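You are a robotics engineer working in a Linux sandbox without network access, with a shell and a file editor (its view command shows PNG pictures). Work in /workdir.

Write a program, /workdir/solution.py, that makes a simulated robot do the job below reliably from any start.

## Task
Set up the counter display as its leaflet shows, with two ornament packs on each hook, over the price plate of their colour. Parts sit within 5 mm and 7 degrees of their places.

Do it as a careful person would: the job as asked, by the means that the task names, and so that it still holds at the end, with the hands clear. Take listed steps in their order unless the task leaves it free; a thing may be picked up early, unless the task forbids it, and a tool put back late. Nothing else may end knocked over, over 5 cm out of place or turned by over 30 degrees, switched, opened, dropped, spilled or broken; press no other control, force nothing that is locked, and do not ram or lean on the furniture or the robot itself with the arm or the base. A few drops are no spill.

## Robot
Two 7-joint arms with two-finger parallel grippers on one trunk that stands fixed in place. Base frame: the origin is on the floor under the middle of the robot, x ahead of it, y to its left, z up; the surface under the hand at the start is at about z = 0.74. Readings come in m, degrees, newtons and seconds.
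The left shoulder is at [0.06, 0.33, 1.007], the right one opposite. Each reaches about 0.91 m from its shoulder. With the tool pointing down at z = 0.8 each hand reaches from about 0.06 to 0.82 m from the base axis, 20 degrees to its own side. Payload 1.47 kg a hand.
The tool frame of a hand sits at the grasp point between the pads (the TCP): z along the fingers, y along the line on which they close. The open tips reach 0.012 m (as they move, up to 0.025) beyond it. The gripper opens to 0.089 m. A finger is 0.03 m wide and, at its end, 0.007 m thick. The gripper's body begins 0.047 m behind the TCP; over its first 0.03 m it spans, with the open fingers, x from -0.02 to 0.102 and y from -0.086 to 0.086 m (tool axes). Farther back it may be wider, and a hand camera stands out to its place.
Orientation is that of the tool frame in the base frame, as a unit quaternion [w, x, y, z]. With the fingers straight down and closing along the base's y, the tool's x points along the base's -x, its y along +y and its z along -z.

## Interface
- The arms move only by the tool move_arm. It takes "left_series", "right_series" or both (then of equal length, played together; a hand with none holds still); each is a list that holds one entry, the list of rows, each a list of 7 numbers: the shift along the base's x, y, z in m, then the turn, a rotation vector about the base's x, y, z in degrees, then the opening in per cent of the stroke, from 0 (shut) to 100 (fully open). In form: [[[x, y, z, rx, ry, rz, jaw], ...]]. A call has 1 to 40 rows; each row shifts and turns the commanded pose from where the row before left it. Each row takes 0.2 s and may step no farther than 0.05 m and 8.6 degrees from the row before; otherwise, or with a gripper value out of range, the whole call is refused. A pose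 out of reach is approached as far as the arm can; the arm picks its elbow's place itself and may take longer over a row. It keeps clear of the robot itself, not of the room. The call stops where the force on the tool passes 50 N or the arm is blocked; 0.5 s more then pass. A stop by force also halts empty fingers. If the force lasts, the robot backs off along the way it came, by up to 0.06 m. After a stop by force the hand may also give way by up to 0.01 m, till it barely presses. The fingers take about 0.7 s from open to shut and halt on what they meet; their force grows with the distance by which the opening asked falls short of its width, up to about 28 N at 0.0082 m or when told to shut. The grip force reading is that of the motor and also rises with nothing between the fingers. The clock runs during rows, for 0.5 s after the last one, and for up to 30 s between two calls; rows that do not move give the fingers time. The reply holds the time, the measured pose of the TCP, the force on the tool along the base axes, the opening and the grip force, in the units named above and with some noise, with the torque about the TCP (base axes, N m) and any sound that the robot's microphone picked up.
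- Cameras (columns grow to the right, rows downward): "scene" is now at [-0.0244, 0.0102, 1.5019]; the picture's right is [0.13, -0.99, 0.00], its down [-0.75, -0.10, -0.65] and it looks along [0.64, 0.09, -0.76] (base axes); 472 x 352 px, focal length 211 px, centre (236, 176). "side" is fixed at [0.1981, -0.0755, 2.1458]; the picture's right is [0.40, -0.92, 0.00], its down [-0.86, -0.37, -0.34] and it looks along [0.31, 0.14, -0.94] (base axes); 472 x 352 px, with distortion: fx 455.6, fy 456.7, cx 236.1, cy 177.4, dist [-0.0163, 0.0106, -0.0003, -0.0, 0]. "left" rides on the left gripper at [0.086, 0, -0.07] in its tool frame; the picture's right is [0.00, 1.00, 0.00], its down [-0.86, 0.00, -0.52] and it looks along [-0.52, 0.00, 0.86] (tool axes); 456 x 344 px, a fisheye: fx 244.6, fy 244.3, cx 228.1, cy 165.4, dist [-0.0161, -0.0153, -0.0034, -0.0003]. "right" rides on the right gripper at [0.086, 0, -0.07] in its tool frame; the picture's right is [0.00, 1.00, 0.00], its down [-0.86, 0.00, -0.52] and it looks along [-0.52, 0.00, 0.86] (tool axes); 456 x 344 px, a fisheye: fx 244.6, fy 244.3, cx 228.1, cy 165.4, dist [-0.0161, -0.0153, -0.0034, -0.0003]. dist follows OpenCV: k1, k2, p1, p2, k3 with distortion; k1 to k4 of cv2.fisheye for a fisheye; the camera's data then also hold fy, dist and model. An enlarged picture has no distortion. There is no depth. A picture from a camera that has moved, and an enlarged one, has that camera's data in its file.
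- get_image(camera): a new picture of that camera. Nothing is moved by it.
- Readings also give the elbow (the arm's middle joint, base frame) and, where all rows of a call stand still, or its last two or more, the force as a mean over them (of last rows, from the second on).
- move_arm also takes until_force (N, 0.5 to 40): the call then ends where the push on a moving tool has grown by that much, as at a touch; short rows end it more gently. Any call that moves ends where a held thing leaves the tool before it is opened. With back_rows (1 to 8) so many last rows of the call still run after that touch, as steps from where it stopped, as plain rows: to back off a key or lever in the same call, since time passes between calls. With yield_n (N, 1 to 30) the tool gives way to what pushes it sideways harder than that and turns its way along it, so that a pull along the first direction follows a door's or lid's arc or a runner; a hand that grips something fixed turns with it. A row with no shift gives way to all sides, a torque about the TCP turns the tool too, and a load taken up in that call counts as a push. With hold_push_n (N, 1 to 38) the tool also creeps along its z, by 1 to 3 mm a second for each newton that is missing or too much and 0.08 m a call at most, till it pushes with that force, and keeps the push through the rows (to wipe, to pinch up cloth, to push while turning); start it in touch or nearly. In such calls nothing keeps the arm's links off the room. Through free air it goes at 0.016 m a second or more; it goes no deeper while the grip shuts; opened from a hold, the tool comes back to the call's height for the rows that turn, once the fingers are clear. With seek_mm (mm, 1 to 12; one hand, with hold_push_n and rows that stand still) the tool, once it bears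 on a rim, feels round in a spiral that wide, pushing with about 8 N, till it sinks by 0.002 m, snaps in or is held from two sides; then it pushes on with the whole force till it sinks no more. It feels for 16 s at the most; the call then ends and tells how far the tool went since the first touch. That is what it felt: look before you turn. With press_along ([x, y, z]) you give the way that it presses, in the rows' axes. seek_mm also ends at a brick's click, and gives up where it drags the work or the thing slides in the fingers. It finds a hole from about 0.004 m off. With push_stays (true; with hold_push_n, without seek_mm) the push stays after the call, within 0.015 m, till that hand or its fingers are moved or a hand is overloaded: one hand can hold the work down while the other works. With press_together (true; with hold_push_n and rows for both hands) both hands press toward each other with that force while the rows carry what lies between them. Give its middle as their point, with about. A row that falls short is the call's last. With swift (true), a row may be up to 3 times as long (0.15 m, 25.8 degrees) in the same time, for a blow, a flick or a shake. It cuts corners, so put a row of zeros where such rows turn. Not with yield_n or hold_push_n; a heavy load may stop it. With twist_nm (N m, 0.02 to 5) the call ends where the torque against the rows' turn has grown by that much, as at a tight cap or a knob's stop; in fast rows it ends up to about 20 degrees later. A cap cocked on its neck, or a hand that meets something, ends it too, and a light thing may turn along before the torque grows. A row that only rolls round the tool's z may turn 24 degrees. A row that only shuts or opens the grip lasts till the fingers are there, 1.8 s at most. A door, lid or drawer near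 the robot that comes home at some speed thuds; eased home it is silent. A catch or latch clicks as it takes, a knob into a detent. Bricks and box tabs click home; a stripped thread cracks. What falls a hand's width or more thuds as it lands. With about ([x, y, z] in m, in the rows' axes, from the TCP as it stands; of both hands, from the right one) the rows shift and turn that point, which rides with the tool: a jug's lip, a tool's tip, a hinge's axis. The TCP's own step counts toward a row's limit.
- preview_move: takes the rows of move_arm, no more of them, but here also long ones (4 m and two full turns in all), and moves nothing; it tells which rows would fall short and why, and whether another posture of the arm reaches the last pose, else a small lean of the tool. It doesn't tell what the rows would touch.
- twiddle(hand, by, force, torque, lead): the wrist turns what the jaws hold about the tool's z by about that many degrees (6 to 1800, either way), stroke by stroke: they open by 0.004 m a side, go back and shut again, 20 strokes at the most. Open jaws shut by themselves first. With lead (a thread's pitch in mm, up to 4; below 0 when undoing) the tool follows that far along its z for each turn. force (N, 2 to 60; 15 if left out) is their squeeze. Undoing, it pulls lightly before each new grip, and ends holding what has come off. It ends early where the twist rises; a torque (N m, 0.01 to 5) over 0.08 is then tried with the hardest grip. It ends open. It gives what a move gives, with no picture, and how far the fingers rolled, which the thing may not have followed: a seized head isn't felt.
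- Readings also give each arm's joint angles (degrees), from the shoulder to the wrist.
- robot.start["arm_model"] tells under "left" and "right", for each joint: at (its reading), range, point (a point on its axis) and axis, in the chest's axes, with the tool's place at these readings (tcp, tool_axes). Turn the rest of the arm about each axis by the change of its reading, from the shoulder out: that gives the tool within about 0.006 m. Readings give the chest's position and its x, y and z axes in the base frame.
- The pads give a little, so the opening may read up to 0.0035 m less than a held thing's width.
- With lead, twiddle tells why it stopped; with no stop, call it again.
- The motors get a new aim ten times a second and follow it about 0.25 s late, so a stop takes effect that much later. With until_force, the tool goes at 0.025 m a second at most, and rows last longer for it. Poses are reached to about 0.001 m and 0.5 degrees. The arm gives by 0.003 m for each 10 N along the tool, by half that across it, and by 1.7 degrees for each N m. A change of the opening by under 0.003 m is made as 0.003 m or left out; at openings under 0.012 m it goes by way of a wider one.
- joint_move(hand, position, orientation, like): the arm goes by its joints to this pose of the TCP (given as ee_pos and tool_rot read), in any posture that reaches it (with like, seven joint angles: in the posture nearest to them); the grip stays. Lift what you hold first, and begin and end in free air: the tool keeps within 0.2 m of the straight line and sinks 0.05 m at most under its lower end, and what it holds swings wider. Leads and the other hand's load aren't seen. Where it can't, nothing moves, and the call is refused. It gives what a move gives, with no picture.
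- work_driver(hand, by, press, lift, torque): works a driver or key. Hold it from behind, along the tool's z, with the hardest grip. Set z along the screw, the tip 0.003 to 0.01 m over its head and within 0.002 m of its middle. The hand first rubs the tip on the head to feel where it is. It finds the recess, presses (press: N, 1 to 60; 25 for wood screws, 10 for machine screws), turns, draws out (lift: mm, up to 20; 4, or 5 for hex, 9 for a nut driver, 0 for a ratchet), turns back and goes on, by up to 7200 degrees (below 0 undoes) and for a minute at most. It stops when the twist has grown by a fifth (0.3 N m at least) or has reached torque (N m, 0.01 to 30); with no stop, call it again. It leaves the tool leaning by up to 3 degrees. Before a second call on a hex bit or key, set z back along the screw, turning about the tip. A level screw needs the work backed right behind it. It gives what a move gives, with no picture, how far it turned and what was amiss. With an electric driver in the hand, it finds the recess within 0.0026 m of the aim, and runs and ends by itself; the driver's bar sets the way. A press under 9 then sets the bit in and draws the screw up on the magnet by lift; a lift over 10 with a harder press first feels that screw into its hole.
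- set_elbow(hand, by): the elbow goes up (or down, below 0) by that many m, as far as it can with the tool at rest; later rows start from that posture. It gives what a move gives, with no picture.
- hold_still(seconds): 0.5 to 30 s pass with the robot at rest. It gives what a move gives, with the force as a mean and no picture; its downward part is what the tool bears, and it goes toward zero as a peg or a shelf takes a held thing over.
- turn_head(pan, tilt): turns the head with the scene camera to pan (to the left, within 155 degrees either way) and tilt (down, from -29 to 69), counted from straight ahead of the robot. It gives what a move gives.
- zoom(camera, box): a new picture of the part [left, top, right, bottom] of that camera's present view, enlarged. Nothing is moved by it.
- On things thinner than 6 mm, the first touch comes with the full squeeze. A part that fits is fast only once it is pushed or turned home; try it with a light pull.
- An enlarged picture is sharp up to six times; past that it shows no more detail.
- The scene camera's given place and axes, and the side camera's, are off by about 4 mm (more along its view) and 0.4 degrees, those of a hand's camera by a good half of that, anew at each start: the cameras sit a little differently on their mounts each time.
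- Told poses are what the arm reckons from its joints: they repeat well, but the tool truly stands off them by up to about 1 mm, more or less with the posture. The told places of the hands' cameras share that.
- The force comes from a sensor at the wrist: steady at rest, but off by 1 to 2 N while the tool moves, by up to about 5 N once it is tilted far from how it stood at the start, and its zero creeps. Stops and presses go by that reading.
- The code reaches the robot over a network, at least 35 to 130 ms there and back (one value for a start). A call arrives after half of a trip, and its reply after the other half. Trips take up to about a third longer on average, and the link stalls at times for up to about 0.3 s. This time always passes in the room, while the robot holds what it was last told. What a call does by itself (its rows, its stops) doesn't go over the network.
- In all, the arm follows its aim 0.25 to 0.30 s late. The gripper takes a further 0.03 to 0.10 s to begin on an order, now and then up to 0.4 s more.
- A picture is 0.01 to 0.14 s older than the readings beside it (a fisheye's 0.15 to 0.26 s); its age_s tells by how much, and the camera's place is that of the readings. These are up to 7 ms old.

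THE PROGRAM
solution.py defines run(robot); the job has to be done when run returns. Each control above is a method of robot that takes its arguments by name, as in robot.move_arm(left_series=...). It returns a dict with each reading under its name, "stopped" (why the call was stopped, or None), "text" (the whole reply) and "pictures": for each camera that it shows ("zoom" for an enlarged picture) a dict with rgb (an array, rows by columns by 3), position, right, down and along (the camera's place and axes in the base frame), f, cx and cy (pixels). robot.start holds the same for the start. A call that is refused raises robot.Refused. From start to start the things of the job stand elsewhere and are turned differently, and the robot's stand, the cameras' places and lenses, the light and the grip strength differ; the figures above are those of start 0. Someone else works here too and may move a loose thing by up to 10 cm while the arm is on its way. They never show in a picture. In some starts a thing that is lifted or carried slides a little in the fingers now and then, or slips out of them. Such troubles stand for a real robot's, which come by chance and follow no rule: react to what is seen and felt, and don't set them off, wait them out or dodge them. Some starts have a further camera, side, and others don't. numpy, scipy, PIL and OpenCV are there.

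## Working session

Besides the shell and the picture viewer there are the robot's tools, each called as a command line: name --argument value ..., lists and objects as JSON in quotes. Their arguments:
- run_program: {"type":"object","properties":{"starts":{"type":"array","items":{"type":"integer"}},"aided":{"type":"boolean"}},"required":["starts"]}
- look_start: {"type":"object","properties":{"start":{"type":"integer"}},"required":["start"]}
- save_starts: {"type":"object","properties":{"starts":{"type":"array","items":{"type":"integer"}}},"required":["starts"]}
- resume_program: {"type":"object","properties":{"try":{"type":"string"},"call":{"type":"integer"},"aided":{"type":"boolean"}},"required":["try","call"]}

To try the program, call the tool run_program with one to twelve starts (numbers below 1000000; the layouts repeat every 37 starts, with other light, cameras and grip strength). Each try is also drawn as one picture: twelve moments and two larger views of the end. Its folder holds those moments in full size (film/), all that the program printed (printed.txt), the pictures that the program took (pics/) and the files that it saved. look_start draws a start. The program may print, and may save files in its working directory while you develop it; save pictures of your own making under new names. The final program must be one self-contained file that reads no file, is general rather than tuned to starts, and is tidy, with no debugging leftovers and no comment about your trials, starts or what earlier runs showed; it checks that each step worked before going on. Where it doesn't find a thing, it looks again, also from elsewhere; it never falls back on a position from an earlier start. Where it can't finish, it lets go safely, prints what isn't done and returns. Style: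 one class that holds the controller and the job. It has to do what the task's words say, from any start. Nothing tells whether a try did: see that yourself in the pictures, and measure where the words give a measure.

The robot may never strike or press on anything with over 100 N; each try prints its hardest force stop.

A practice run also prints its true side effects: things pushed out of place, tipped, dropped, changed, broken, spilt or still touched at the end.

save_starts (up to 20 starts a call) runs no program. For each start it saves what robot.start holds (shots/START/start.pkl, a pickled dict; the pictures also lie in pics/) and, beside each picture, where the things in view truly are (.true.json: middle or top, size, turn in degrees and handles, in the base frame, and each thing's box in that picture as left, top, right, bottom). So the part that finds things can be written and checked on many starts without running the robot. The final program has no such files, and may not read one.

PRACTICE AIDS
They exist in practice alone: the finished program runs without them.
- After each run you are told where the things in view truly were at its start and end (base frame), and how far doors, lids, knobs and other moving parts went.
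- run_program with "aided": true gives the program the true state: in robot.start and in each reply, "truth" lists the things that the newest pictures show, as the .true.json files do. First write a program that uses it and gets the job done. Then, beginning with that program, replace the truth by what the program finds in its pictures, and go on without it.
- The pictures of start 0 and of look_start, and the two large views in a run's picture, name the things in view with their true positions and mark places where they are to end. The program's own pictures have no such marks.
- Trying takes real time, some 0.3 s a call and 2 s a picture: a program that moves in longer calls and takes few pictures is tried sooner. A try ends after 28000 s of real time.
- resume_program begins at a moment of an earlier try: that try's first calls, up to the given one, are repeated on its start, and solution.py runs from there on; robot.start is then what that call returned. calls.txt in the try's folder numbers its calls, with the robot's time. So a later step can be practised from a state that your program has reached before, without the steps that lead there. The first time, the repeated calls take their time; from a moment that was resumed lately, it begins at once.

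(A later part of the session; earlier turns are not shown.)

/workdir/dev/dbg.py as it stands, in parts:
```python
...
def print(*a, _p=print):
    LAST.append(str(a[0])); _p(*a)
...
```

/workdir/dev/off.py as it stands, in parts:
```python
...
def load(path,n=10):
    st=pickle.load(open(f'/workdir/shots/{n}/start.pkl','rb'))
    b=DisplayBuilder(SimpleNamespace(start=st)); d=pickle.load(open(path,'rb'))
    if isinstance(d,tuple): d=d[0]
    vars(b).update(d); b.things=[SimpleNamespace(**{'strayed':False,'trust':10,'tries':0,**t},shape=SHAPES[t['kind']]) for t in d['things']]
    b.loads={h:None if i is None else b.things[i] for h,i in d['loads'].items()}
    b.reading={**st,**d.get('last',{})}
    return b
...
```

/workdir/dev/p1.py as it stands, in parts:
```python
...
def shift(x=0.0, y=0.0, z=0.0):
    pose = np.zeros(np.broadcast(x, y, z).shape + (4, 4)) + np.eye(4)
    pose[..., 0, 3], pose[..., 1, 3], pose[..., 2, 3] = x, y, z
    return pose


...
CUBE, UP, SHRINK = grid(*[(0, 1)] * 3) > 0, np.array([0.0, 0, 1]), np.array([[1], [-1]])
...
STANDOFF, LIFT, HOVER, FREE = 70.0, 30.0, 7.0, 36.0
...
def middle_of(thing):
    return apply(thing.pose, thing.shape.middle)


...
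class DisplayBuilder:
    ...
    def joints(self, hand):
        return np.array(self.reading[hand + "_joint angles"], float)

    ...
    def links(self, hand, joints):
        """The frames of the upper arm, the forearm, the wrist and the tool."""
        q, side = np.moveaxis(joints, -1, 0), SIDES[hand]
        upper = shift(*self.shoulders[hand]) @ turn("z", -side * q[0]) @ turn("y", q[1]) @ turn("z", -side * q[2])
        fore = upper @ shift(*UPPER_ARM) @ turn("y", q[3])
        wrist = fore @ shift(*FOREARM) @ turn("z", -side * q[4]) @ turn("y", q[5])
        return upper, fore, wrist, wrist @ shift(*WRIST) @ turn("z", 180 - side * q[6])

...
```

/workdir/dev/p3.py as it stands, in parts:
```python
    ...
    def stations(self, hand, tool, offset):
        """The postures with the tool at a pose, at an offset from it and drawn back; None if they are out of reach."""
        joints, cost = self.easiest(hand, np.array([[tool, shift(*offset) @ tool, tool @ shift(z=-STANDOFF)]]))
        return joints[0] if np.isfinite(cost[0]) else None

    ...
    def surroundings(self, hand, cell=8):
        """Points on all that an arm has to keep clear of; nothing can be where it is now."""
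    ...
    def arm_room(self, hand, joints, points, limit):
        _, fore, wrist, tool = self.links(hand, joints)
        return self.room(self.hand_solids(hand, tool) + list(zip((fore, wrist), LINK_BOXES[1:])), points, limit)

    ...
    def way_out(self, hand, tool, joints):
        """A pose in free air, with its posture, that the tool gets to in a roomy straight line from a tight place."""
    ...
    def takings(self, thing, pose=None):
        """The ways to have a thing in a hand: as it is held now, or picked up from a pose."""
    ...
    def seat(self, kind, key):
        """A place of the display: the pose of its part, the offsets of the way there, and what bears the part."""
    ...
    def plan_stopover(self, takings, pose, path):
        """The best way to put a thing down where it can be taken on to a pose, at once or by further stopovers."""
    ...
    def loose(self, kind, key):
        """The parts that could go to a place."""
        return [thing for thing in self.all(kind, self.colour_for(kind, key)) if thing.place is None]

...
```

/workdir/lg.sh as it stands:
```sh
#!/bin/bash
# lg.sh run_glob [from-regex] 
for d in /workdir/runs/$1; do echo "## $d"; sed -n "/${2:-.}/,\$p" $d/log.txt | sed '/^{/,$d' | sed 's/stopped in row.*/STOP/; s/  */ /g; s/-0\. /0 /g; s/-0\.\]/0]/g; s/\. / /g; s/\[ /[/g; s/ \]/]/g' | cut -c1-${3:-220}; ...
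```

```bash
cd /workdir/dev; sed -n 290,550p p2.py
```

```text
        """A thing that is free to slide and turn on what it stands on."""
        return thing, shift(*middle_of(thing)), (slack, slack, 0, 0, 0, slack)

    def settle(self, pictures, thing, reach, step, swing=None):
        """Slide and turn a thing on its support to where its edges match best."""
        pivot = apply(thing.pose, thing.shape.boxes[0].mean(0))
        stride = min(4.0, 57 * step / thing.shape.radius)
        turns = turn("z", around(3 * stride if swing is None else swing, stride)) @ shift(*-pivot) @ thing.pose
        spots = pivot + grid(around(reach, step), around(reach, step), [0])
        scores = self.sweep(pictures, thing.shape, turns, spots, step, [self.screens(p, [thing]) for p in pictures])
        k, m = np.unravel_index(scores.argmax(), scores.shape)
        thing.pose = shift(*spots[m]) @ turns[k]

    def merit(self, pictures, thing, share):
        """How credible a fitted thing is, from its outline and its colour."""
        form, tinted = thing.shape, []
        points = apply(thing.pose, form.faces)
        inner = apply(thing.pose, form.faces - np.sign(form.faces - form.boxes[0].mean(0)))
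        for picture in pictures:
            seen = self.in_frame(picture, self.project(picture, points))
            seen &= ~self.hidden(points, self.viewpoint(picture)[:3, 3],
                                 self.screens(picture, [thing]) + [(thing.pose, form.boxes)])
            tinted += list(self.sample(picture, self.tint(picture, thing.colour), inner[seen]))
        thing.why = (round(share, 2), round(sum(tinted) / (len(tinted) + 1), 2), round(thing.seen, 2))
        return share * min(1, sum(tinted) / (len(tinted) + 1) / 0.3) * min(1, thing.seen / 0.6)

    def showing(self, pictures, thing):
        """Those of some pictures that have a thing in their frame."""
        points = apply(thing.pose, thing.shape.edges[:60, :3])
        return [picture for picture in pictures if self.in_frame(picture, self.project(picture, points)).mean() > 0.3]

    def recognise(self, pictures, thing, reach, swing=None):
        """Match a thing near its pose, on what it rests on; tells what share of its outline shows."""
        pictures, thing.seen = self.showing(pictures, thing), 0
        if not pictures:
            return 0.0
        self.settle(pictures, thing, reach, 2.0, swing)
        return self.fit(pictures, [self.on_top(thing)], 3)[0]

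    # ---------------------------------------------------------------- survey

    def support(self, kind, spots, standing):
        """The height of what a thing would rest on at some spots."""
        heights = np.full(len(spots), TABLE)
        for thing in self.things:
            if thing.kind in ("base", "rack", "rest") and kind not in ("base", "rack", "rest", "leaflet"):
                low, high = thing.shape.boxes[0]
                x, y = apply(inverse(thing.pose), spots)[:, :2].T
                heights[(x > low[0]) & (x < high[0]) & (y > low[1]) & (y < high[1])] = TABLE + high[2]
                if standing and thing.kind == "rack" and kind == "upright":
                    heights[np.hypot(abs(x) - 35, y) < 6] = TABLE + RACK_FLOOR
                if standing and thing.kind == "rack" and kind == "plate":
                    heights[(abs(x) < 7) & (y > low[1]) & (y < -25)] = TABLE + RACK_FLOOR
        return heights

    def matches(self, picture, kind, colour, attitude, area):
        """For each likely spot in an area: the best score and pose of a thing that rests there in some attitude."""
        form, standing = SHAPES[kind], attitude[2, 2] > 0.5
        body = apply(attitude, corners(form.boxes[:1]))
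        radius, top = np.ptp(body, axis=0)[:2].min() / 2, body[:, 2].max()
        step = float(np.clip(round(form.radius / 15), 3, 5))
        yaws = np.arange(0, 180 if kind in REVERSIBLE and standing else 360, min(10, 85 * step / form.radius))
        turns = turn("z", yaws[abs(yaws - 270) < 35] if kind == "leaflet" else yaws) @ attitude
        spots = grid(np.arange(*AREA[0], step), np.arange(*AREA[1], step), [TABLE])
        spots = spots[area(spots) & self.in_frame(picture, self.project(picture, spots))]
        spots[:, 2] = self.support(kind, spots, standing)
        tint, probes = self.tint(picture, colour), grid(around(0.6, 0.6) * radius, around(0.6, 0.6) * radius, (0.3 * top, 0.65 * top, top))
        spots = spots[np.mean([self.sample(picture, tint, spots + probe) for probe in probes], 0) > 0.3]
        if radius < 12:
            busy = self.busy(picture, 30, 7)
            spots = spots[np.any([self.sample(picture, busy, spots + probe) for probe in probes[2::3]], 0)]
        blinds = [(other.pose, other.shape.boxes) for other in self.things if other.kind in ("base", "leaflet")]
        spots = spots[~self.hidden(spots + (0, 0, 0.6 * top), self.viewpoint(picture)[:3, 3], blinds)]
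        if not len(spots):
            return []
        peaks = []
        cells = np.unique(spots[:, :2] // (norm(spots - picture.pose[:3, 3]).mean() / 6), axis=0, return_inverse=True)[1]
        for cell in range(cells.max() + 1):
            group = spots[cells.ravel() == cell]
            scores = self.sweep([picture], form, turns, group, step, [()])
            peaks += zip(scores.max(0), shift(*group.T) @ turns[scores.argmax(0)], group)
        return peaks

    def overlaps(self, picture, thing):
        """Whether a thing would take the room of another one, or is only a ghost of its like."""
        core = apply(thing.pose, grid(*np.linspace(*thing.shape.boxes[0], 7)[1:-1].T))
        eye = self.viewpoint(picture)[:3, 3]
        others = [other for other in self.things if other is not thing]
        alike = [(other.pose, other.shape.boxes) for other in others if other.colour == thing.colour and other.kind in GRIPS]
        return (any(inside(other.shape.boxes, apply(inverse(other.pose), core)).mean() > 0.3 for other in others)
                or (core[:, 2] < TABLE - 2).mean() > 0.3 or self.hidden(2 * core - eye, eye, alike).mean() > 0.5)

    @staticmethod
    def lookalikes(thing):
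        middle = shift(*thing.shape.middle)
        return thing.pose @ middle @ LOOKALIKES[thing.kind] @ inverse(middle)

    def evidence(self, picture, thing):
        """For each way round that a part may be: how much a picture speaks for its slot or notches, or against."""
        form, screens, scores = MARKS[thing.kind], self.screens(picture, [thing]), []
        reach = max(1.5, picture.f / norm(middle_of(thing) - picture.pose[:3, 3]))
        _, plain, across, weights = self.outline(picture, form.plain, thing.pose, screens)
        offset = self.best_shift(picture, plain, across, weights, 3 * reach) if len(plain) else 0
        for pose in self.lookalikes(thing):
            _, pixels, normals, _ = self.outline(picture, form, pose, screens)
            telling = ((norm(pixels[:, None] - plain) > 2 * reach) | (abs(normals @ across.T) < 0.8)).all(1)
            scores.append(0)
            if telling.any():
                miss, strength = self.nearest_edges(picture, pixels[telling] + offset, normals[telling], reach)
                scores[-1] = (((strength > 2.5) & (abs(miss) < reach)) - 0.55).sum()
        return np.array(scores)

    def orient(self, pictures, thing, turn_over=True):
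        """Turn an upright or the bar the way round that some pictures and all earlier ones speak for."""
        if thing.kind in MARKS:
            poses = self.lookalikes(thing)
            scores = sum((self.evidence(picture, thing) for picture in self.showing(pictures, thing)),
                         thing.trust * np.eye(len(poses))[0])
            scores[len(poses) // 2:] -= 0 if turn_over else 1000
            thing.pose, thing.trust = poses[scores.argmax()], np.clip(np.diff(np.sort(scores))[-1], 4, 30)

    def read_plate(self, pictures, plate):
        """Turn a price plate so that the line of print that some pictures show is at its top."""
        poses, contrasts = self.lookalikes(plate), np.zeros(2)
        for picture, (k, pose) in product(self.showing(pictures, plate), enumerate(poses)):
            points, solids = apply(pose, PRINT), [(pose, plate.shape.boxes), *self.screens(picture, [plate])]
            seen = ~self.hidden(points, self.viewpoint(picture)[:3, 3], solids)
            if seen.mean() > 0.2:
                contrasts[k] += self.sample(picture, self.colours(picture)[0], points[seen]).std()
        plate.pose = poses[contrasts.argmax()]

    def suggest(self, source, pictures, kind, colour, attitude, area, count):
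        """The best few matches, with their merits in all pictures, that one picture suggests within an area."""
        candidates, taken = [], np.full((1, 3), np.inf)
        for _, pose, spot in sorted(self.matches(source, kind, colour, attitude, area), key=lambda peak: -peak[0])[:1500]:
            thing = make(kind, colour, pose)
            if len(candidates) < count and norm(taken - spot).min() > 11 and not self.overlaps(source, thing):
                taken = np.vstack([taken, spot])
                candidates.append((self.merit(pictures, thing, self.recognise(pictures, thing, 8)), thing))
        return sorted(candidates, key=lambda candidate: -candidate[0])

    def find(self, source, pictures, kind, colour, count, area):
        """Add up to so many things of a kind that stand within an area."""
        for merit, thing in self.suggest(source, pictures, kind, colour, resting(kind)[0], area, 2 + 3 * count):
            if count and merit > SURE.get(kind, CREDIBLE) and not self.overlaps(source, thing):
                self.orient(pictures, thing, turn_over=False)
                self.things.append(thing)
                count -= 1

    def pin_down(self, pictures, thing):
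        """Find a thing near its pose in any attitude, as it may lean on something; tells how credible it is."""
        form, core = thing.shape, shift(*thing.shape.boxes[0].mean(0))
        near = [(other.pose, other.shape.boxes) for other in self.things if other is not thing
                and norm(apply(other.pose, other.shape.cloud) - middle_of(thing)).min() < form.radius + 30]
        turns = np.tile(np.eye(4), (3600, 1, 1))
        turns[:, :3, :3] = Rotation.random(len(turns), self.chance).as_matrix()
        turns[:1200] = turn("z", self.chance.uniform(0, 360, 1200)) @ self.chance.choice(resting(thing.kind), 1200)
        turns[:, :3, 3] = (thing.pose @ core)[:3, 3]
        poses = turns @ inverse(core)
        for reach, step, keep, spread in ((20, 4, 60, 6), (6, 3, 20, 3), (3, 1.5, 8, 0)):
            moves = grid(*[around(reach, step)] * 3)
            moves = moves[moves[:, 2] + (poses @ core)[:, 2, 3].max() > TABLE]
            scores = self.sweep(pictures, form, poses, moves, step, [near] * len(pictures), 120)
            best = np.argsort(-scores.max(1))[:keep]
            poses = shift(*moves[scores[best].argmax(1)].T) @ poses[best]
            if spread:
                tilts = [twist([0, 0, 0, *angles]) for angles in self.chance.normal(0, spread, (20, 3))]
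                poses = (poses[:, None] @ core @ [np.eye(4), *tilts] @ inverse(core)).reshape(-1, 4, 4)
        fits = []
        for thing.pose in poses:
            share = self.fit(pictures, [(thing, shift(*middle_of(thing)), (5, 5, 5, 8, 8, 8))], 3)[0]
            fits.append((self.merit(pictures, thing, share), thing.pose))
        merit, thing.pose = max(fits, key=lambda entry: entry[0])
        return merit

    def lay(self, thing):
        """Set a thing level on its support, if it nearly is."""
        middle, axis = middle_of(thing), thing.pose[:3, abs(thing.pose[2, :3]).argmax()]
        lean = np.degrees(np.cross(np.sign(axis[2]) * axis, UP))
        if norm(lean) < 3:
            thing.pose = twist([*middle, *lean]) @ shift(*-middle) @ thing.pose
        gap = extent_of(thing)[:, 2].min() - self.support(thing.kind, middle[None], False)[0]
        if abs(gap) < 3:
            thing.pose = shift(z=-gap) @ thing.pose

    def before_wall(self, points):
        """How far points lie before the wall that the leaflet's stand backs onto."""
        leaflet = self.all("leaflet")[0].pose @ turn("x", LEAFLET_LEAN)
        return LEAFLET_DEPTH - (points - leaflet[:3, 3]) @ leaflet[:3, 1]

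    def map_top(self, picture):
        """Find the extent of the work top and its bare parts."""
        cells = grid(np.arange(*AREA[0], CELL), np.arange(*AREA[1], CELL), [TABLE])
        light, red, blue = self.colours(picture)
        plain = ~self.busy(picture, 35, 3) & (np.hypot(red, blue) < 0.05) & (light > -0.3) & (light < 0.17)
        bare = self.sample(picture, plain, cells) & (self.before_wall(cells) > 0)
        bare &= self.in_frame(picture, self.project(picture, cells))
        bare = bare.reshape(len(np.arange(*AREA[0], CELL)), -1).astype(np.uint8)
        patches = cv2.morphologyEx(bare, cv2.MORPH_OPEN, np.ones((4, 4)))
        _, labels, stats, _ = cv2.connectedComponentsWithStats(cv2.dilate(patches, np.ones((5, 21))))
        main = patches * (labels == 1 + stats[1:, cv2.CC_STAT_AREA].argmax())
        self.top = cv2.fillConvexPoly(np.zeros_like(bare), cv2.convexHull(cv2.findNonZero(main)), 1)
        self.bare = cells[(self.top & bare).ravel() > 0]

    def over_top(self, points, margin=0):
        """Which points lie over the work top, within its edge by a margin (beyond it, if below 0)."""
        depth = cv2.distanceTransform(self.top, cv2.DIST_L2, 3) - cv2.distanceTransform(1 - self.top, cv2.DIST_L2, 3)
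        i, j = np.rint((points[:, :2] - AREA[:, 0]) / CELL).clip(0, np.array(depth.shape) - 1).astype(int).T
        return depth[i, j] * CELL > margin

    def in_room(self, points, margin=-60):
        return self.over_top(points, margin) & (self.before_wall(points) > 0)

    def map_clutter(self, picture):
        """Take whatever else stands on the work top for an obstacle that fills its whole silhouette."""
        light, red, blue = self.colours(picture)
        cells = grid(np.arange(*AREA[0], 8), np.arange(*AREA[1], 8), [TABLE])
        cells = cells[self.over_top(cells, 8)]
        terms = lambda u, v: np.stack([u ** i * v ** j for i in range(3) for j in range(3 - i)], -1)
        shading = np.linalg.lstsq(terms(*(self.project(picture, self.bare) / picture.size).T),
                                  self.sample(picture, light, self.bare), rcond=None)[0]
        light = light - terms(*np.meshgrid(*(np.arange(n) / n for n in picture.size))) @ shading
        known = np.zeros(light.shape, np.uint8)
        for pose, boxes in self.screens(picture):
            for box in boxes:
                outline = self.project(picture, apply(pose, corners([box + np.ptp(box, axis=0).min() / 6 * np.array([[-1], [1]])]))).clip(-5000, 5000)
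                cv2.fillConvexPoly(known, cv2.convexHull(outline.astype(np.int32)), 1)
        rim = self.project(picture, np.vstack([cells, cells + (0, 0, 40)]))
        region = cv2.fillConvexPoly(np.zeros_like(known), cv2.convexHull(rim.astype(np.int32)), 1)
        strange = ((light > 0.15) | (np.hypot(red, blue) > 0.15)) & ~self.tint(picture, "green")
        strange = strange.astype(np.uint8) & region & (1 - cv2.dilate(known, np.ones((9, 9))))
        strange = cv2.morphologyEx(strange, cv2.MORPH_OPEN, np.ones((7, 7)))
        strange = cv2.morphologyEx(cv2.dilate(strange, np.ones((35, 15)), anchor=(7, 27)), cv2.MORPH_CLOSE, np.ones((21, 21)))
        blobs = cv2.findContours(strange, cv2.RETR_EXTERNAL, cv2.CHAIN_APPROX_SIMPLE)[0]
        filled = cv2.drawContours(1 - region, [blob for blob in blobs if cv2.contourArea(blob) > 1500], -1, 1, cv2.FILLED)
        self.clutter = np.zeros((0, 3))
        for height in np.arange(10, 300, 10):
            cells = cells[self.sample(picture, filled, cells + (0, 0, height)) > 0]
            self.clutter = np.vstack([self.clutter, cells + (0, 0, height + 10)])
        self.debug = filled

    def missing(self):
        """The kinds and colours of the parts of which not all are known."""
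        return [(kind, colour) for kind, colour, count in INVENTORY
                if kind in GRIPS and len(self.all(kind, colour)) < count]

    def search(self, pictures, entries):
        """Look for what is not known of some entries of the inventory, where such things are kept."""
        for (kind, colour, count), source in product(entries, pictures):
            def area(spots):
                racked = self.support(kind, spots, True) == TABLE + RACK_FLOOR
                return self.in_room(spots, 0) & (racked if kind in ("upright", "plate") else True)

            if len(self.all(kind, colour)) < count:
                self.find(source, pictures, kind, colour, count - len(self.all(kind, colour)), area)
```

```bash
cd /workdir/dev; cat dbg.py; cat mk.py; cat mkdrop.py; cat ../sm.sh
```

```text
import pickle, time, traceback
DROP = {}
np.set_printoptions(suppress=True, precision=2, linewidth=200)
LOG = []
def log(*a):
    LOG.append(' '.join(str(x) for x in a))
    open('log.txt', 'w').write('\n'.join(LOG) + '\n')
def yaw_(T): return np.degrees(np.arctan2(T[1, 0], T[0, 0]))
LAST = []
def print(*a, _p=print):
    LAST.append(str(a[0])); _p(*a)
class Spy:
    def __init__(s, r): s.r = r; s.start = r.start; s.Refused = r.Refused; s.n = s.refused = 0; s.pics = 0; s.times = {}
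    def __getattr__(s, name):
        def f(**k):
            t = time.time()
            try: rep = getattr(s.r, name)(**k)
            except s.r.Refused as e:
                s.n += 1; s.refused += 1; log('  REFUSED', name, str(e)[:150]); raise
            s.times.setdefault(name, []).append(time.time() - t)
            s.n += 1; s.pics += name in ('zoom', 'get_image')
            return rep
        return f
class Debug(DisplayBuilder):
    shot = 0
    def overlay(self, pics, things, tag):
        ims = []
        for p in pics:
            im = cv2.resize(p.image[:, :, ::-1].clip(0, 255).astype('u1'), None, fx=1, fy=1)
            told = p.pose; p.pose = getattr(p, 'fitted', told) if tag != 'search' else told
            for th in things:
                for u in self.outline(p, th.shape, th.pose, self.screens(p, [th]))[1]:
                    cv2.circle(im, tuple(((u - .5) * 16).astype(int)), 8, (255, 0, 255), -1, cv2.LINE_AA, 4)
            ims.append(im); p.pose = told
        if ims:
            h = max(i.shape[0] for i in ims); self.shot += 1
            cv2.imwrite('o%03d_%s.jpg' % (self.shot, tag), np.hstack([np.pad(i, ((0, h - i.shape[0]), (0, 0), (0, 0))) for i in ims]))
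    def fit(self, pictures, members, reach, **k):
        before = [m[0].pose for m in members]
        r = super().fit(pictures, members, reach, **k)
        if not self.quiet:
            self.overlay(pictures, [m[0] for m in members], members[0][0].kind)
            if self.all_fit and len(members) > 3: log('  shares', ' '.join('%s %.2f/%.2f' % (m[0].kind[:2], s, m[0].seen) for m, s in zip(members, r)))
            members = members[:1] if len(members) > 6 else members[:3]
            log('  fit o%d' % self.shot, ' ; '.join('%s %.2f/%.2f %s' % (m[0].kind, s, m[0].seen, np.round(difference(np.eye(4), inverse(b) @ m[0].pose), 1)) for m, s, b in zip(members, r, before)), 'wob', np.round([norm(p.fitted[:3, 3] - p.pose[:3, 3]) for p in pictures], 1))
            if k.get('mounts'): log('  mounts', [(c, difference(np.eye(4), self.mounts[c])) for c in k['mounts']])
        return r
    quiet = False
    def find(self, *a, **k):
        q, self.quiet = self.quiet, True
        try: return super().find(*a, **k)
        finally: self.quiet = q
    def check_loose(self, pictures, things):
        q, self.quiet = self.quiet, True
        try: r = super().check_loose(pictures, things)
        finally: self.quiet = q
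        gone = [t for t in things if not any(t is x for x in self.things)]
        if gone: self.overlay(pictures, things, 'search'); log('  gone o%d' % self.shot, [(t.kind, round(t.seen, 2)) for t in gone])
        return r
    def dump(self, name, pictures, *more):
        pickle.dump((self.state(), [{**{k: v for k, v in vars(p).items() if k != 'maps'}, 'image': p.image.clip(0, 255).astype('u1')} for p in pictures], *more), open('%s%04d.pkl' % (name, self.robot.n), 'wb'))
    def search(self, pictures, entries):
        self.dump('search', pictures)
        old = list(self.things); super().search(pictures, entries); self.overlay(pictures, self.things, 'search')
        log('search o%d' % self.shot, 'missing', self.missing(), 'weak', [(t.kind, np.round(t.pose[:3, 3]), *map(float, t.why[:3])) for t in self.things if not any(t is x for x in old) and (t.why[0] < .68 or len(old) > 5)])
    def suggest(self, *a):
        q, self.quiet = self.quiet, True
        try: return super().suggest(*a)
        finally: self.quiet = q
    def pin_down(self, pictures, thing):
        self.dump('pin', pictures, (thing.kind, thing.colour, thing.pose)); a = middle_of(thing); t = time.process_time()
        q, self.quiet = self.quiet, True
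        r = super().pin_down(pictures, thing); self.quiet = q
        self.overlay(pictures, [thing], 'search'); log('  PIN o%d' % self.shot, thing.kind, np.round(a), '->', np.round(middle_of(thing)), 'up', np.round(thing.pose[2, :3], 2), 'merit %.2f cpu %.0f' % (r, time.process_time() - t))
        return r
    def orient(self, pictures, thing, **k):
        a, t = thing.pose, thing.trust; super().orient(pictures, thing, **k)
        if thing.kind in MARKS and not self.quiet:
            if norm(difference(a, thing.pose)) > 5: log('  ORIENT', thing.kind, np.round(difference(np.eye(4), inverse(a) @ thing.pose)[3:]), 'trust %.0f>%.0f' % (t, thing.trust))
            elif thing.trust < 25: log('  trust %.0f>%.0f' % (t, thing.trust))
    def route(self, hand, goal):
        r = super().route(hand, goal)
        if self.loads[hand]:
            q = np.vstack([np.linspace(a, b, 12) for a, b in zip(r, r[1:])]); s = self.links(hand, q)[3] @ self.loads[hand].grip @ np.r_[self.loads[hand].shape.middle, 1]
            log('  carry', len(r) - 1, 'top %.0f' % s[:, 2].max(), 'edge' * int((~self.over_top(s, 50)).any()))
        return r
    def check_load(self, hand):
        load = self.loads[hand]
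        todo = DROP.get(START, {})
        if load and load.kind in todo and self.swung and self.tool(hand)[2, 3] > 790 and norm((self.tool(hand)[:3, 3] - self.all('base')[0].pose[:3, 3])[:2]) < todo[load.kind]:
            todo.pop(load.kind); log('  DROP', np.round(self.tool(hand)[:3, 3])); j = self.jaws[hand]; self.grip(hand, load.width + 15); self.robot.hold_still(seconds=1); self.grip(hand, j)
        self.swung = False
        super().check_load(hand)
    swung = False
    def check_built(self, pictures, parts):
        self.all_fit = True
        r = super().check_built(pictures, parts); self.all_fit = False
        log('  misfit', [(t.kind[:2], *np.round(self.misfit(t), 1).tolist()) for t in (parts if len(parts) > 3 else parts[:1]) if t.place is not None and any(t is x for x in self.things)], r)
        return r
    all_fit = False
    def inspect(self):
        pickle.dump(self.state(), open('state%04d.pkl' % self.robot.n, 'wb'))
        log('== #%d t%.0f inspect' % (self.robot.n, self.reading['time_s'])); return super().inspect()
    def find_in_hand(self, *a):
        r = super().find_in_hand(*a)
        if r > 3.5: log('  SLIDE %.1f' % r)
        return r
    def take_stock(self):
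        log('** #%d SETBACK' % self.robot.n, LAST[-1], np.round([self.tool(h)[:3, 3] for h in SIDES]).tolist()); pickle.dump(self.state(), open('upset%04d.pkl' % self.robot.n, 'wb'))
        self.upsets = getattr(self, 'upsets', 0) + 1
        if self.upsets > 6 + 2 * DROPS: raise KeyboardInterrupt
        return super().take_stock()
    def push_home(self, hand, home, cameras):
        n = self.robot.n; r = super().push_home(hand, home, cameras)
        if self.robot.n > n + 1: log('  ROCKED', self.robot.n - n, r, round(self.tool(hand)[2, 3] - home[2, 3], 1))
        return r
    def drag(self, plan):
        log(' DRAG', plan.hand, plan.thing.kind, np.round(middle_of(plan.thing)), np.round(plan.move), np.round(plan.tool[:3, 2], 2)); return super().drag(plan)
    def move_aside(self, plan):
        log(' aside', plan.thing.kind, np.round(plan.target[:2, 3]), 'up', np.round(plan.target[2, :3], 1)); return super().move_aside(plan)
    def glide(self, hand, poses, **k):
        n = self.robot.n
        r = super().glide(hand, poses, **k)
        if r and not VERBOSE: log('   #%d stop%s %.1f' % (self.robot.n, k.get('until_force', ''), norm(difference(poses[-1], self.tool(hand))[:3])), '' if 'force on the tool' in r else r[:80])
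        if VERBOSE: log('   #%d glide' % self.robot.n, hand[0], 'err', difference(poses[-1], self.tool(hand)), 'F', self.reading[hand + '_contact_force'], str(r)[:60] if r else '')
        return r
    def grip(self, hand, opening):
        super().grip(hand, opening)
        if VERBOSE or opening in (0, 41, 15): log('   #%d grip' % self.robot.n, hand[0], opening, self.opening(hand), self.reading[hand + '_gripper_force'])
    def swing(self, hand, joints):
        self.swung = True; q = self.joints(hand); n = self.robot.refused
        try: super().swing(hand, joints)
        finally:
            if self.robot.refused > n: log('   from', hand[0], np.round(q), 'to', np.round(joints), np.round(self.links(hand, joints)[3][:3, 3]))
        if abs(self.joints(hand) - joints)[[1, 3, 5]].max() > 12: log('   swing off', hand[0], np.round(joints), np.round(self.joints(hand)))
    def state(self):
        d = {k: v for k, v in vars(self).items() if k not in ('robot', 'reading', 'grip_tables', 'lenses', 'debug')}
        d['last'] = {k: v for k, v in self.reading.items() if k != 'pictures'}
        d['things'] = [{k: v for k, v in vars(t).items() if k != 'shape'} for t in self.things]
        d['loads'] = {h: next((i for i, t in enumerate(self.things) if t is l), None) for h, l in self.loads.items()}
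        return d
    def restore(self, d):
        vars(self).update(d)
        self.things = [SimpleNamespace(**{'strayed': False, 'trust': 10, 'tries': 0, **t}, shape=SHAPES[t['kind']]) for t in d['things']]
        self.loads = {h: None if i is None else self.things[i] for h, i in d['loads'].items()}
    def fill(self, kind, key):
        pickle.dump(self.state(), open('state%04d.pkl' % self.robot.n, 'wb'))
        log('== #%d t%.0f cpu%.0f real%.0f' % (self.robot.n, self.reading['time_s'], time.process_time(), time.time() - T0), kind, key)
        if STOP and (kind, key) == STOP: raise KeyboardInterrupt
        return super().fill(kind, key)
    def pick(self, plan):
        T = plan.thing.pose @ plan.frame
        log(' pick', plan.hand, plan.thing.kind, np.round(plan.thing.pose[:3, 3]), 'w', plan.width, 'tilt %.0f cost %.1f' % (np.degrees(np.arccos(-T[2, 2])), plan.cost), 'tcp', np.round(plan.frame[:3, 3]))
        return super().pick(plan)
    def get_bearings(self):
        if RESUME:
            import base64, zlib
            self.restore(pickle.loads(zlib.decompress(base64.b64decode(RESUME)))); self.robot.n = RESUME_AT + 3
        else: super().get_bearings()
def run(robot):
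    global T0, START
    START = round(robot.start['left_ee_pos'][0] * 1e4)
    global DROPS; DROPS = len(DROP.get(START, ()))
    T0 = time.time(); spy = Spy(robot)
    if RESUME:
        spy.start = {**robot.start, 'pictures': {c: robot.get_image(camera=c)['pictures'][c] for c in ('scene', 'left', 'right')}}
        if 'arm_model' not in spy.start: spy.start['arm_model'] = ARM_MODEL
    b = Debug(spy)
    try: b.run()
    except KeyboardInterrupt: pass
    except Exception: tb = [l.strip() for l in traceback.format_exc().splitlines() if '~' not in l and '^' not in l]; log('EXC', ' | '.join(tb[-5:])); print(tb[-1])
    log('END #%d pics %d t%.0f cpu%.0f real%.0f' % (spy.n, spy.pics, b.reading['time_s'], time.process_time(), time.time() - T0))
    log({k: (len(v), round(sum(v))) for k, v in spy.times.items()})
    for t in b.things: log('  ', t.kind, t.colour, t.place, np.round(apply(t.pose, t.shape.middle), 1), round(yaw_(t.pose), 1))
    print(LOG[-len(b.things) - 2])
import sys,zlib,base64
a=dict(x.split('=',1) for x in sys.argv[1:] if '=' in x)
s=''.join(open(f'/workdir/dev/p{i}.py').read() for i in(1,2,3,4))
if 'final' not in sys.argv:
    s+=open('/workdir/dev/dbg.py').read()
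    r=a.get('resume')
    s+='VERBOSE=%s\nSTOP=%s\nRESUME=%r\nRESUME_AT=%s\n'%(a.get('v','0'),a.get('stop','None'),r and base64.b64encode(zlib.compress(open(r,'rb').read())),r and int(r[-8:-4]))
    if r: s+='ARM_MODEL=%r\n'%__import__('pickle').load(open('/workdir/dev/arm_model.pkl','rb'))
    if 'extra' in a: s+=open(a['extra']).read()
open('/workdir/solution.py','w').write(s); compile(s,'s','exec'); print(len(s.splitlines()),'lines')
import pickle,sys
D=eval(sys.argv[1])
out={round(pickle.load(open(f'/workdir/shots/{n}/start.pkl','rb'))['left_ee_pos'][0]*1e4):v for n,v in D.items()}
assert len(out)==len(D)
open('/workdir/dev/drop.txt','w').write('DROP = %r\n'%out); print(out)
#!/bin/bash
/workdir/lg.sh "$1" "${2:-.}" 300 | grep -v "fit o\|mounts\| grip " | sed 's/array(//g; s/np.float64//g; s/ cpu[0-9]* real[0-9]*//; s/ tcp.*//; s/ misfit \[(.[a-z]*., / mis/; s/))\]$//' | cut -c1-200 | awk '/^(==|##|\*\*|END|EXC)/{printf "\n%s", $0; next} {printf " |%s", $0}'; echo
```

```bash
cd /workdir; ls runs | tail -30; cat dev/off.py; ./sm.sh "026_start13" | tail -30 | cut -c1-420
```

```text
021_start45
021_start46
021_start85
022_start0
022_start10
023_start0
024_start2
024_start39
024_start41
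024_start43
024_start44
024_start45
024_start58
024_start7
025_start11
025_start13
025_start19
025_start21
025_start3
025_start5
025_start7
025_start9
026_start1
026_start13
026_start19
026_start21
026_start3
026_start4
026_start7
026_start9
import pickle,os,time,sys
os.environ['OMP_NUM_THREADS']='1'
exec(''.join(open(f'/workdir/dev/p{i}.py').read() for i in(1,2,3,4)))
np.set_printoptions(suppress=True, precision=2, linewidth=200)
def load(path,n=10):
    st=pickle.load(open(f'/workdir/shots/{n}/start.pkl','rb'))
    b=DisplayBuilder(SimpleNamespace(start=st)); d=pickle.load(open(path,'rb'))
    if isinstance(d,tuple): d=d[0]
    vars(b).update(d); b.things=[SimpleNamespace(**{'strayed':False,'trust':10,'tries':0,**t},shape=SHAPES[t['kind']]) for t in d['things']]
    b.loads={h:None if i is None else b.things[i] for h,i in d['loads'].items()}
    b.reading={**st,**d.get('last',{})}
    return b
def setq(b,hand,q):
    T=b.links(hand,np.array(q,float))[3]; b.reading[hand+'_joint angles']=list(q); b.reading[hand+'_ee_pos']=T[:3,3]/1000
    b.reading[hand+'_tool_rot']=np.roll(Rotation.from_matrix(T[:3,:3]).as_quat(),1)
== #79 t88 upright -1 | pick left upright [670 175 745.] w 20 tilt 0 cost 1.7 | carry 1 top 898  | DROP [575 38 962.]
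** #94 SETBACK Setback: the upright slipped out of the left hand [[575.0, 38.0, 962.0], [300.0, -618.0, 1082.0]] | misfit [] True |search o9 missing [('upright', 'pale')] weak [] | PIN o11 upright [575 146 763.] -> [567 183 764.] up [-0.97 -0.01 -0.24] merit 0.62 cpu 26 | PIN o12 upright [595 103 750.] -> [568 132 749.] up [-0.37 0.93 -0.02] merit 0.47 cpu 23 | PIN o13 upright [696 -101 750.] -> [717 -99 749.] up [-0
== #238 t521 upright -1 | aside upright [400 175.] up [0 0 1.] | pick left upright [570 43 798.] w 20 tilt 29 cost 4.9 | carry 2 top 868  | #258 stop2.5 5.0 
== #263 t594 upright -1 | pick left upright [400 172 740.] w 20 tilt 15 cost 1.8 | carry 1 top 901  | #291 stop1.5 34.5  | mis0.7, 0.4)] True
== #299 t658 upright 1 | pick left upright [663 245 745.] w 20 tilt 30 cost 2.0 | carry 2 top 920  | #327 stop1.5 33.9  | #330 stop1.5 34.3  | mis1.4, 0.3)] True
== #338 t734 bar 0 | pick left bar [376 -132 744.] w 6 tilt 0 cost 2.4 | carry 2 top 951  | #368 stop1.5 1.7  | mis0.6, 0.8)] True
== #373 t797 hook blue | pick left hook [422 -32 740.] w 12.5 tilt 0 cost 3.1 | carry 2 top 956  | #400 stop1.5 2.8  | mis0.9, 0.9)] True
== #406 t856 hook red | pick right hook [368 78 740.] w 12.5 tilt 0 cost 3.1 | carry 2 top 984  | #435 stop1.5 3.4  | mis1.9, 0.8)] True
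== #441 t923 hook green | pick right hook [653 -93 740.] w 12.5 tilt 0 cost 3.8 | carry 2 top 962  | #471 stop1.5 2.6  | mis0.5, 1.3)] True
== #477 t988 plate blue | pick right plate [583 201 745.] w 4 tilt 15 cost 3.8 | carry 1 top 942  | DROP [530 126 905.]
** #493 SETBACK Setback: the plate slipped out of the right hand [[299.0, 618.0, 1082.0], [530.0, 126.0, 905.0]] | shares ba 0.89/0.70 up 0.91/0.50 up 0.92/0.49 ba 0.86/0.52 ho 0.93/0.66 ho 0.80/0.66 ho 0.74/0.66 | mis0.5, 1.3), ('up', 0.3, 0.2), ('ba', 1.1, 4.1), ('ho', 1.3, 2.3), ('ho', 0.3, 1.0), ('ho', 0.6, 2.4)] True |search o47 missing [('plate', 'blue')] weak [] | PIN o49 plate [439 121 755.] -> [440 121 754.]
== #521 t1057 plate blue | aside plate [360 50.] up [-1 0 0.] | pick right plate [440 121 770.] w 4 tilt 60 cost 11.0
** #525 SETBACK Setback: there is no free way for the right arm [[299.0, 619.0, 1082.0], [299.0, -619.0, 1082.0]] | shares ba 0.90/0.70 up 0.90/0.50 up 0.93/0.48 ba 0.86/0.52 ho 0.94/0.66 ho 0.78/0.66 ho 0.76/0.66 | mis0.5, 1.3), ('up', 0.3, 0.1), ('ba', 1.1, 4.1), ('ho', 1.3, 2.3), ('ho', 0.4, 1.5), ('ho', 0.7, 2.5)] True |search o51 missing [] weak []
== #537 t1118 plate blue | aside plate [360 50.] up [-1 0 0.] | pick right plate [439 121 770.] w 4 tilt 60 cost 11.1
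** #538 SETBACK Setback: there is no free way for the right arm [[300.0, 619.0, 1082.0], [299.0, -619.0, 1082.0]] | shares ba 0.89/0.70 up 0.92/0.50 up 0.91/0.49 ba 0.85/0.52 ho 0.92/0.66 ho 0.80/0.66 ho 0.75/0.66 | mis0.5, 1.2), ('up', 0.3, 0.1), ('ba', 1.1, 4.1), ('ho', 1.3, 2.2), ('ho', 0.3, 0.9), ('ho', 0.7, 2.5)] True |search o53 missing [] weak []
== #550 t1177 plate blue | aside plate [360 50.] up [-1 0 0.] | pick right plate [440 121 770.] w 4 tilt 60 cost 11.1
** #551 SETBACK Setback: there is no free way for the right arm [[300.0, 619.0, 1082.0], [299.0, -619.0, 1082.0]] | shares ba 0.89/0.70 up 0.90/0.50 up 0.93/0.48 ba 0.86/0.52 ho 0.92/0.66 ho 0.80/0.66 ho 0.75/0.66 | mis0.5, 1.2), ('up', 0.3, 0.2), ('ba', 1.1, 4.1), ('ho', 1.4, 2.2), ('ho', 0.3, 1.1), ('ho', 0.7, 2.6)] True |search o55 missing [] weak []
== #563 t1237 plate blue | aside plate [360 50.] up [-1 0 0.] | pick right plate [439 121 770.] w 4 tilt 60 cost 11.1
** #564 SETBACK Setback: there is no free way for the right arm [[300.0, 619.0, 1082.0], [299.0, -619.0, 1082.0]] | shares ba 0.89/0.70 up 0.92/0.50 up 0.92/0.49 ba 0.86/0.52 ho 0.94/0.66 ho 0.80/0.66 ho 0.75/0.66 | mis0.6, 1.2), ('up', 0.4, 0.1), ('ba', 1.1, 4.1), ('ho', 1.3, 2.3), ('ho', 0.3, 1.0), ('ho', 0.7, 2.5)] True |search o57 missing [] weak []
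== #576 t1296 plate blue | aside plate [360 50.] up [-1 0 0.] | pick right plate [440 121 770.] w 4 tilt 60 cost 11.1
** #577 SETBACK Setback: there is no free way for the right arm [[300.0, 619.0, 1082.0], [299.0, -619.0, 1082.0]] | shares ba 0.89/0.70 up 0.91/0.50 up 0.92/0.48 ba 0.86/0.52 ho 0.94/0.66 ho 0.81/0.66 ho 0.76/0.66 | mis0.5, 1.3), ('up', 0.4, 0.1), ('ba', 1.1, 4.1), ('ho', 1.3, 2.3), ('ho', 0.3, 1.1), ('ho', 0.7, 2.5)] True |search o59 missing [] weak []
== #589 t1354 plate blue | aside plate [360 50.] up [-1 0 0.] | pick right plate [439 121 770.] w 4 tilt 60 cost 11.1
** #590 SETBACK Setback: there is no free way for the right arm [[300.0, 619.0, 1082.0], [299.0, -619.0, 1082.0]] | shares ba 0.89/0.70 up 0.91/0.50 up 0.93/0.48 ba 0.87/0.52 ho 0.92/0.66 ho 0.80/0.66 ho 0.75/0.66 | mis0.6, 1.2), ('up', 0.3, 0.1), ('ba', 1.0, 4.1), ('ho', 1.3, 2.4), ('ho', 0.3, 1.0), ('ho', 0.6, 2.3)] True |search o61 missing [] weak []
== #602 t1413 plate blue | aside plate [360 50.] up [-1 0 0.] | pick right plate [439 121 770.] w 4 tilt 60 cost 11.0
** #603 SETBACK Setback: there is no free way for the right arm [[300.0, 619.0, 1082.0], [299.0, -619.0, 1082.0]] | shares ba 0.89/0.70 up 0.90/0.50 up 0.92/0.48 ba 0.87/0.52 ho 0.91/0.66 ho 0.80/0.66 ho 0.74/0.66 | mis0.6, 1.3), ('up', 0.4, 0.1), ('ba', 1.1, 4.1), ('ho', 1.3, 2.2), ('ho', 0.3, 1.1), ('ho', 0.6, 2.4)] True |search o63 missing [] weak []
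== #615 t1472 plate blue | aside plate [360 50.] up [-1 0 0.] | pick right plate [440 121 770.] w 4 tilt 60 cost 11.0
** #616 SETBACK Setback: there is no free way for the right arm [[300.0, 619.0, 1082.0], [299.0, -619.0, 1082.0]] | shares ba 0.89/0.70 up 0.91/0.50 up 0.93/0.48 ba 0.87/0.52 ho 0.94/0.66 ho 0.81/0.66 ho 0.75/0.66 | mis0.6, 1.3), ('up', 0.4, 0.1), ('ba', 1.1, 4.1), ('ho', 1.3, 2.4), ('ho', 0.3, 1.0), ('ho', 0.7, 2.5)] True |search o65 missing [] weak []
== #628 t1532 plate blue | aside plate [360 50.] up [-1 0 0.] | pick right plate [440 121 770.] w 4 tilt 60 cost 11.0
** #629 SETBACK Setback: there is no free way for the right arm [[300.0, 619.0, 1082.0], [299.0, -619.0, 1082.0]]
END #629 pics 268 t1564
```

```bash
cd /workdir; grep -h "no free way" runs/02[456]_start*/log.txt | cut -c1-160 | sort | uniq -c | sort -rn | head -20; grep -c "no free way" runs/02[456]_start*/log.txt | grep -v ":0"
```

```text
      1 ** #879 SETBACK Setback: there is no free way for the left arm. [[479.0, 725.0, 850.0], [300.0, -619.0, 1082.0]]
      1 ** #793 SETBACK Setback: there is no free way for the left arm. [[734.0, 158.0, 880.0], [299.0, -619.0, 1082.0]]
      1 ** #776 SETBACK Setback: there is no free way for the right arm. [[300.0, 619.0, 1083.0], [626.0, 70.0, 944.0]]
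      1 ** #629 SETBACK Setback: there is no free way for the right arm. [[300.0, 619.0, 1082.0], [299.0, -619.0, 1082.0]]
      1 ** #616 SETBACK Setback: there is no free way for the right arm. [[300.0, 619.0, 1082.0], [299.0, -619.0, 1082.0]]
      1 ** #603 SETBACK Setback: there is no free way for the right arm. [[300.0, 619.0, 1082.0], [299.0, -619.0, 1082.0]]
      1 ** #590 SETBACK Setback: there is no free way for the right arm. [[300.0, 619.0, 1082.0], [299.0, -619.0, 1082.0]]
      1 ** #589 SETBACK Setback: there is no free way for the left arm. [[535.0, 725.0, 845.0], [300.0, -619.0, 1082.0]]
      1 ** #577 SETBACK Setback: there is no free way for the right arm. [[300.0, 619.0, 1082.0], [299.0, -619.0, 1082.0]]
      1 ** #564 SETBACK Setback: there is no free way for the right arm. [[300.0, 619.0, 1082.0], [299.0, -619.0, 1082.0]]
      1 ** #551 SETBACK Setback: there is no free way for the right arm. [[300.0, 619.0, 1082.0], [299.0, -619.0, 1082.0]]
      1 ** #538 SETBACK Setback: there is no free way for the right arm. [[300.0, 619.0, 1082.0], [299.0, -619.0, 1082.0]]
      1 ** #525 SETBACK Setback: there is no free way for the right arm. [[299.0, 619.0, 1082.0], [299.0, -619.0, 1082.0]]
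      1 ** #1175 SETBACK Setback: there is no free way for the left arm. [[677.0, 388.0, 872.0], [300.0, -618.0, 1083.0]]
      1 ** #1119 SETBACK Setback: there is no free way for the left arm. [[729.0, 362.0, 871.0], [300.0, -619.0, 1082.0]]
      1 ** #1052 SETBACK Setback: there is no free way for the left arm. [[684.0, 382.0, 911.0], [300.0, -619.0, 1082.0]]
runs/024_start45/log.txt:1
runs/026_start13/log.txt:9
runs/026_start19/log.txt:5
runs/026_start21/log.txt:1
```

```bash
cd /workdir; grep -H "no free way" runs/02[456]_start*/log.txt | cut -c1-60 | grep -v start13; cat > dev/t_way.py <<'E'
exec(open('/workdir/dev/off.py').read())
b=load('/workdir/runs/026_start13/state0550.pkl',13)
kind,key='plate','blue'
parts=b.loose(kind,key); pose,path,_=b.seat(kind,key); b.wary=True
t=time.time(); tk=b.takings(parts[0]); p=b.plan_stopover(tk,pose,path); print(p.cost,p.hand,time.time()-t)
planned=p.thing.pose@p.frame; hand=p.hand
q=b.stations(hand,planned,LIFT*UP)[2]; print(q, planned)
b.reading[hand+'_opening']=(p.width+14)/1000
g,qq=b.way_out(hand,planned@shift(z=-STANDOFF),q); pts=b.surroundings(hand)
print('gate',g[:3,3],qq,b.arm_room(hand,qq,pts,FREE),b.arm_room(hand,q,pts,FREE), b.arm_room(hand,b.joints(hand),pts,FREE))
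for qi in np.linspace(b.joints(hand),qq,25): print(qi,b.links(hand,qi)[3][:3,3],round(b.arm_room(hand,qi,pts,FREE),1))
print([ (t.kind,np.round(middle_of(t))) for t in b.things]); print(b.clutter.min(0),b.clutter.max(0))
E
python3 dev/t_way.py
```

```text
runs/024_start45/log.txt:** #776 SETBACK Setback: there is n
runs/026_start19/log.txt:** #793 SETBACK Setback: there is n
runs/026_start19/log.txt:** #879 SETBACK Setback: there is n
runs/026_start19/log.txt:** #1052 SETBACK Setback: there is 
runs/026_start19/log.txt:** #1119 SETBACK Setback: there is 
runs/026_start19/log.txt:** #1175 SETBACK Setback: there is 
runs/026_start21/log.txt:** #589 SETBACK Setback: there is n
11.056008581257831 right 23.75760793685913
[ 47.45  29.8   26.6  124.24 -99.16  64.46 145.  ] [[  0.5    0.06   0.86 429.24]
 [  0.03  -1.     0.05 120.23]
 [  0.87  -0.    -0.5  768.66]
 [  0.     0.     0.     1.  ]]
gate [368.73 116.5  803.66] [ 47.45  29.8   26.6  124.24 -99.16  64.46 145.  ] 0.0 0.0 36.0
[ -53.2  -20.1    2.1  118.1    1.1   81.9 -111. ] [ 299.08 -618.97 1082.41] 36.0
[ -49.01  -18.02    3.12  118.36   -3.08   81.17 -100.33] [ 315.34 -611.24 1068.21] 36.0
[-44.81 -15.94   4.14 118.61  -7.26  80.45 -89.67] [ 332.18 -602.44 1055.08] 36.0
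[-40.62 -13.86   5.16 118.87 -11.43  79.72 -79.  ] [ 349.67 -592.39 1042.9 ] 36.0
[-36.43 -11.78   6.18 119.12 -15.61  78.99 -68.33] [ 367.86 -580.84 1031.57] 36.0
[-32.23  -9.7    7.2  119.38 -19.79  78.27 -57.67] [ 386.7  -567.51 1020.95] 36.0
[-28.04  -7.62   8.22 119.64 -23.97  77.54 -47.  ] [ 406.08 -552.12 1010.91] 36.0
[-23.84  -5.55   9.24 119.89 -28.14  76.81 -36.33] [ 425.81 -534.36 1001.31] 36.0
[-19.65  -3.47  10.27 120.15 -32.32  76.09 -25.67] [ 445.6  -513.95  992.01] 36.0
[-15.46  -1.39  11.29 120.4  -36.5   75.36 -15.  ] [ 465.1  -490.63  982.86] 36.0
[-11.26   0.69  12.31 120.66 -40.68  74.63  -4.33] [ 483.85 -464.2   973.74] 36.0
[ -7.07   2.77  13.33 120.92 -44.85  73.91   6.33] [ 501.35 -434.54  964.5 ] 36.0
[ -2.88   4.85  14.35 121.17 -49.03  73.18  17.  ] [ 517.03 -401.62  955.03] 36.0
[  1.32   6.93  15.37 121.43 -53.21  72.45  27.67] [ 530.29 -365.49  945.23] 36.0
[  5.51   9.01  16.39 121.68 -57.39  71.73  38.33] [ 540.5  -326.32  935.02] 36.0
[  9.71  11.09  17.41 121.94 -61.56  71.    49.  ] [ 547.05 -284.41  924.31] 23.7
[ 13.9   13.17  18.43 122.2  -65.74  70.27  59.67] [ 549.34 -240.16  913.05] 0.0
[ 18.09  15.25  19.45 122.45 -69.92  69.55  70.33] [ 546.82 -194.09  901.21] 0.3
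[ 22.29  17.33  20.47 122.71 -74.1   68.82  81.  ] [ 539.03 -146.84  888.79] 0.0
[ 26.48  19.41  21.49 122.96 -78.27  68.09  91.67] [525.59 -99.13 875.78] 0.0
[ 30.67  21.48  22.51 123.22 -82.45  67.37 102.33] [506.21 -51.76 862.21] 6.8
[ 34.87  23.56  23.53 123.48 -86.63  66.64 113.  ] [480.77  -5.6  848.14] 19.9
[ 39.06  25.64  24.56 123.73 -90.81  65.91 123.67] [449.25  38.44 833.64] 36.0
[ 43.26  27.72  25.58 123.99 -94.98  65.19 134.33] [411.81  79.44 818.77] 15.1
[ 47.45  29.8   26.6  124.24 -99.16  64.46 145.  ] [368.73 116.5  803.66] 0.0
[('leaflet', array([777., -90., 869.])), ('base', array([537., -91., 763.])), ('rack', array([609., 204., 752.])), ('rest', array([ 376., -132.,  745.])), ('pack', array([ 605., -314.,  778.])), ('pack', array([ 481., -400.,  778.])), ('pack', array([ 535., -328.,  778.])), ('pack', array([ 443., -305.,  778.])), ('pack', array([ 322., -209.,  778.])), ('pack', array([ 692., -368.,  778.])), ('upright', array([ 577., -219.,  827.])), ('plate', array([622., 205., 760.])), ('plate', array([542., 198., 760.])), ('hook', array([576., -90., 899.])), ('hook', array([ 576., -165.,  899.])), ('hook', array([576., -16., 899.])), ('bar', array([577., -90., 894.])), ('upright', array([577.,  37., 827.])), ('plate', array([440., 121., 755.]))]
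[374. 164. 760.] [ 878.  660. 1040.]
```

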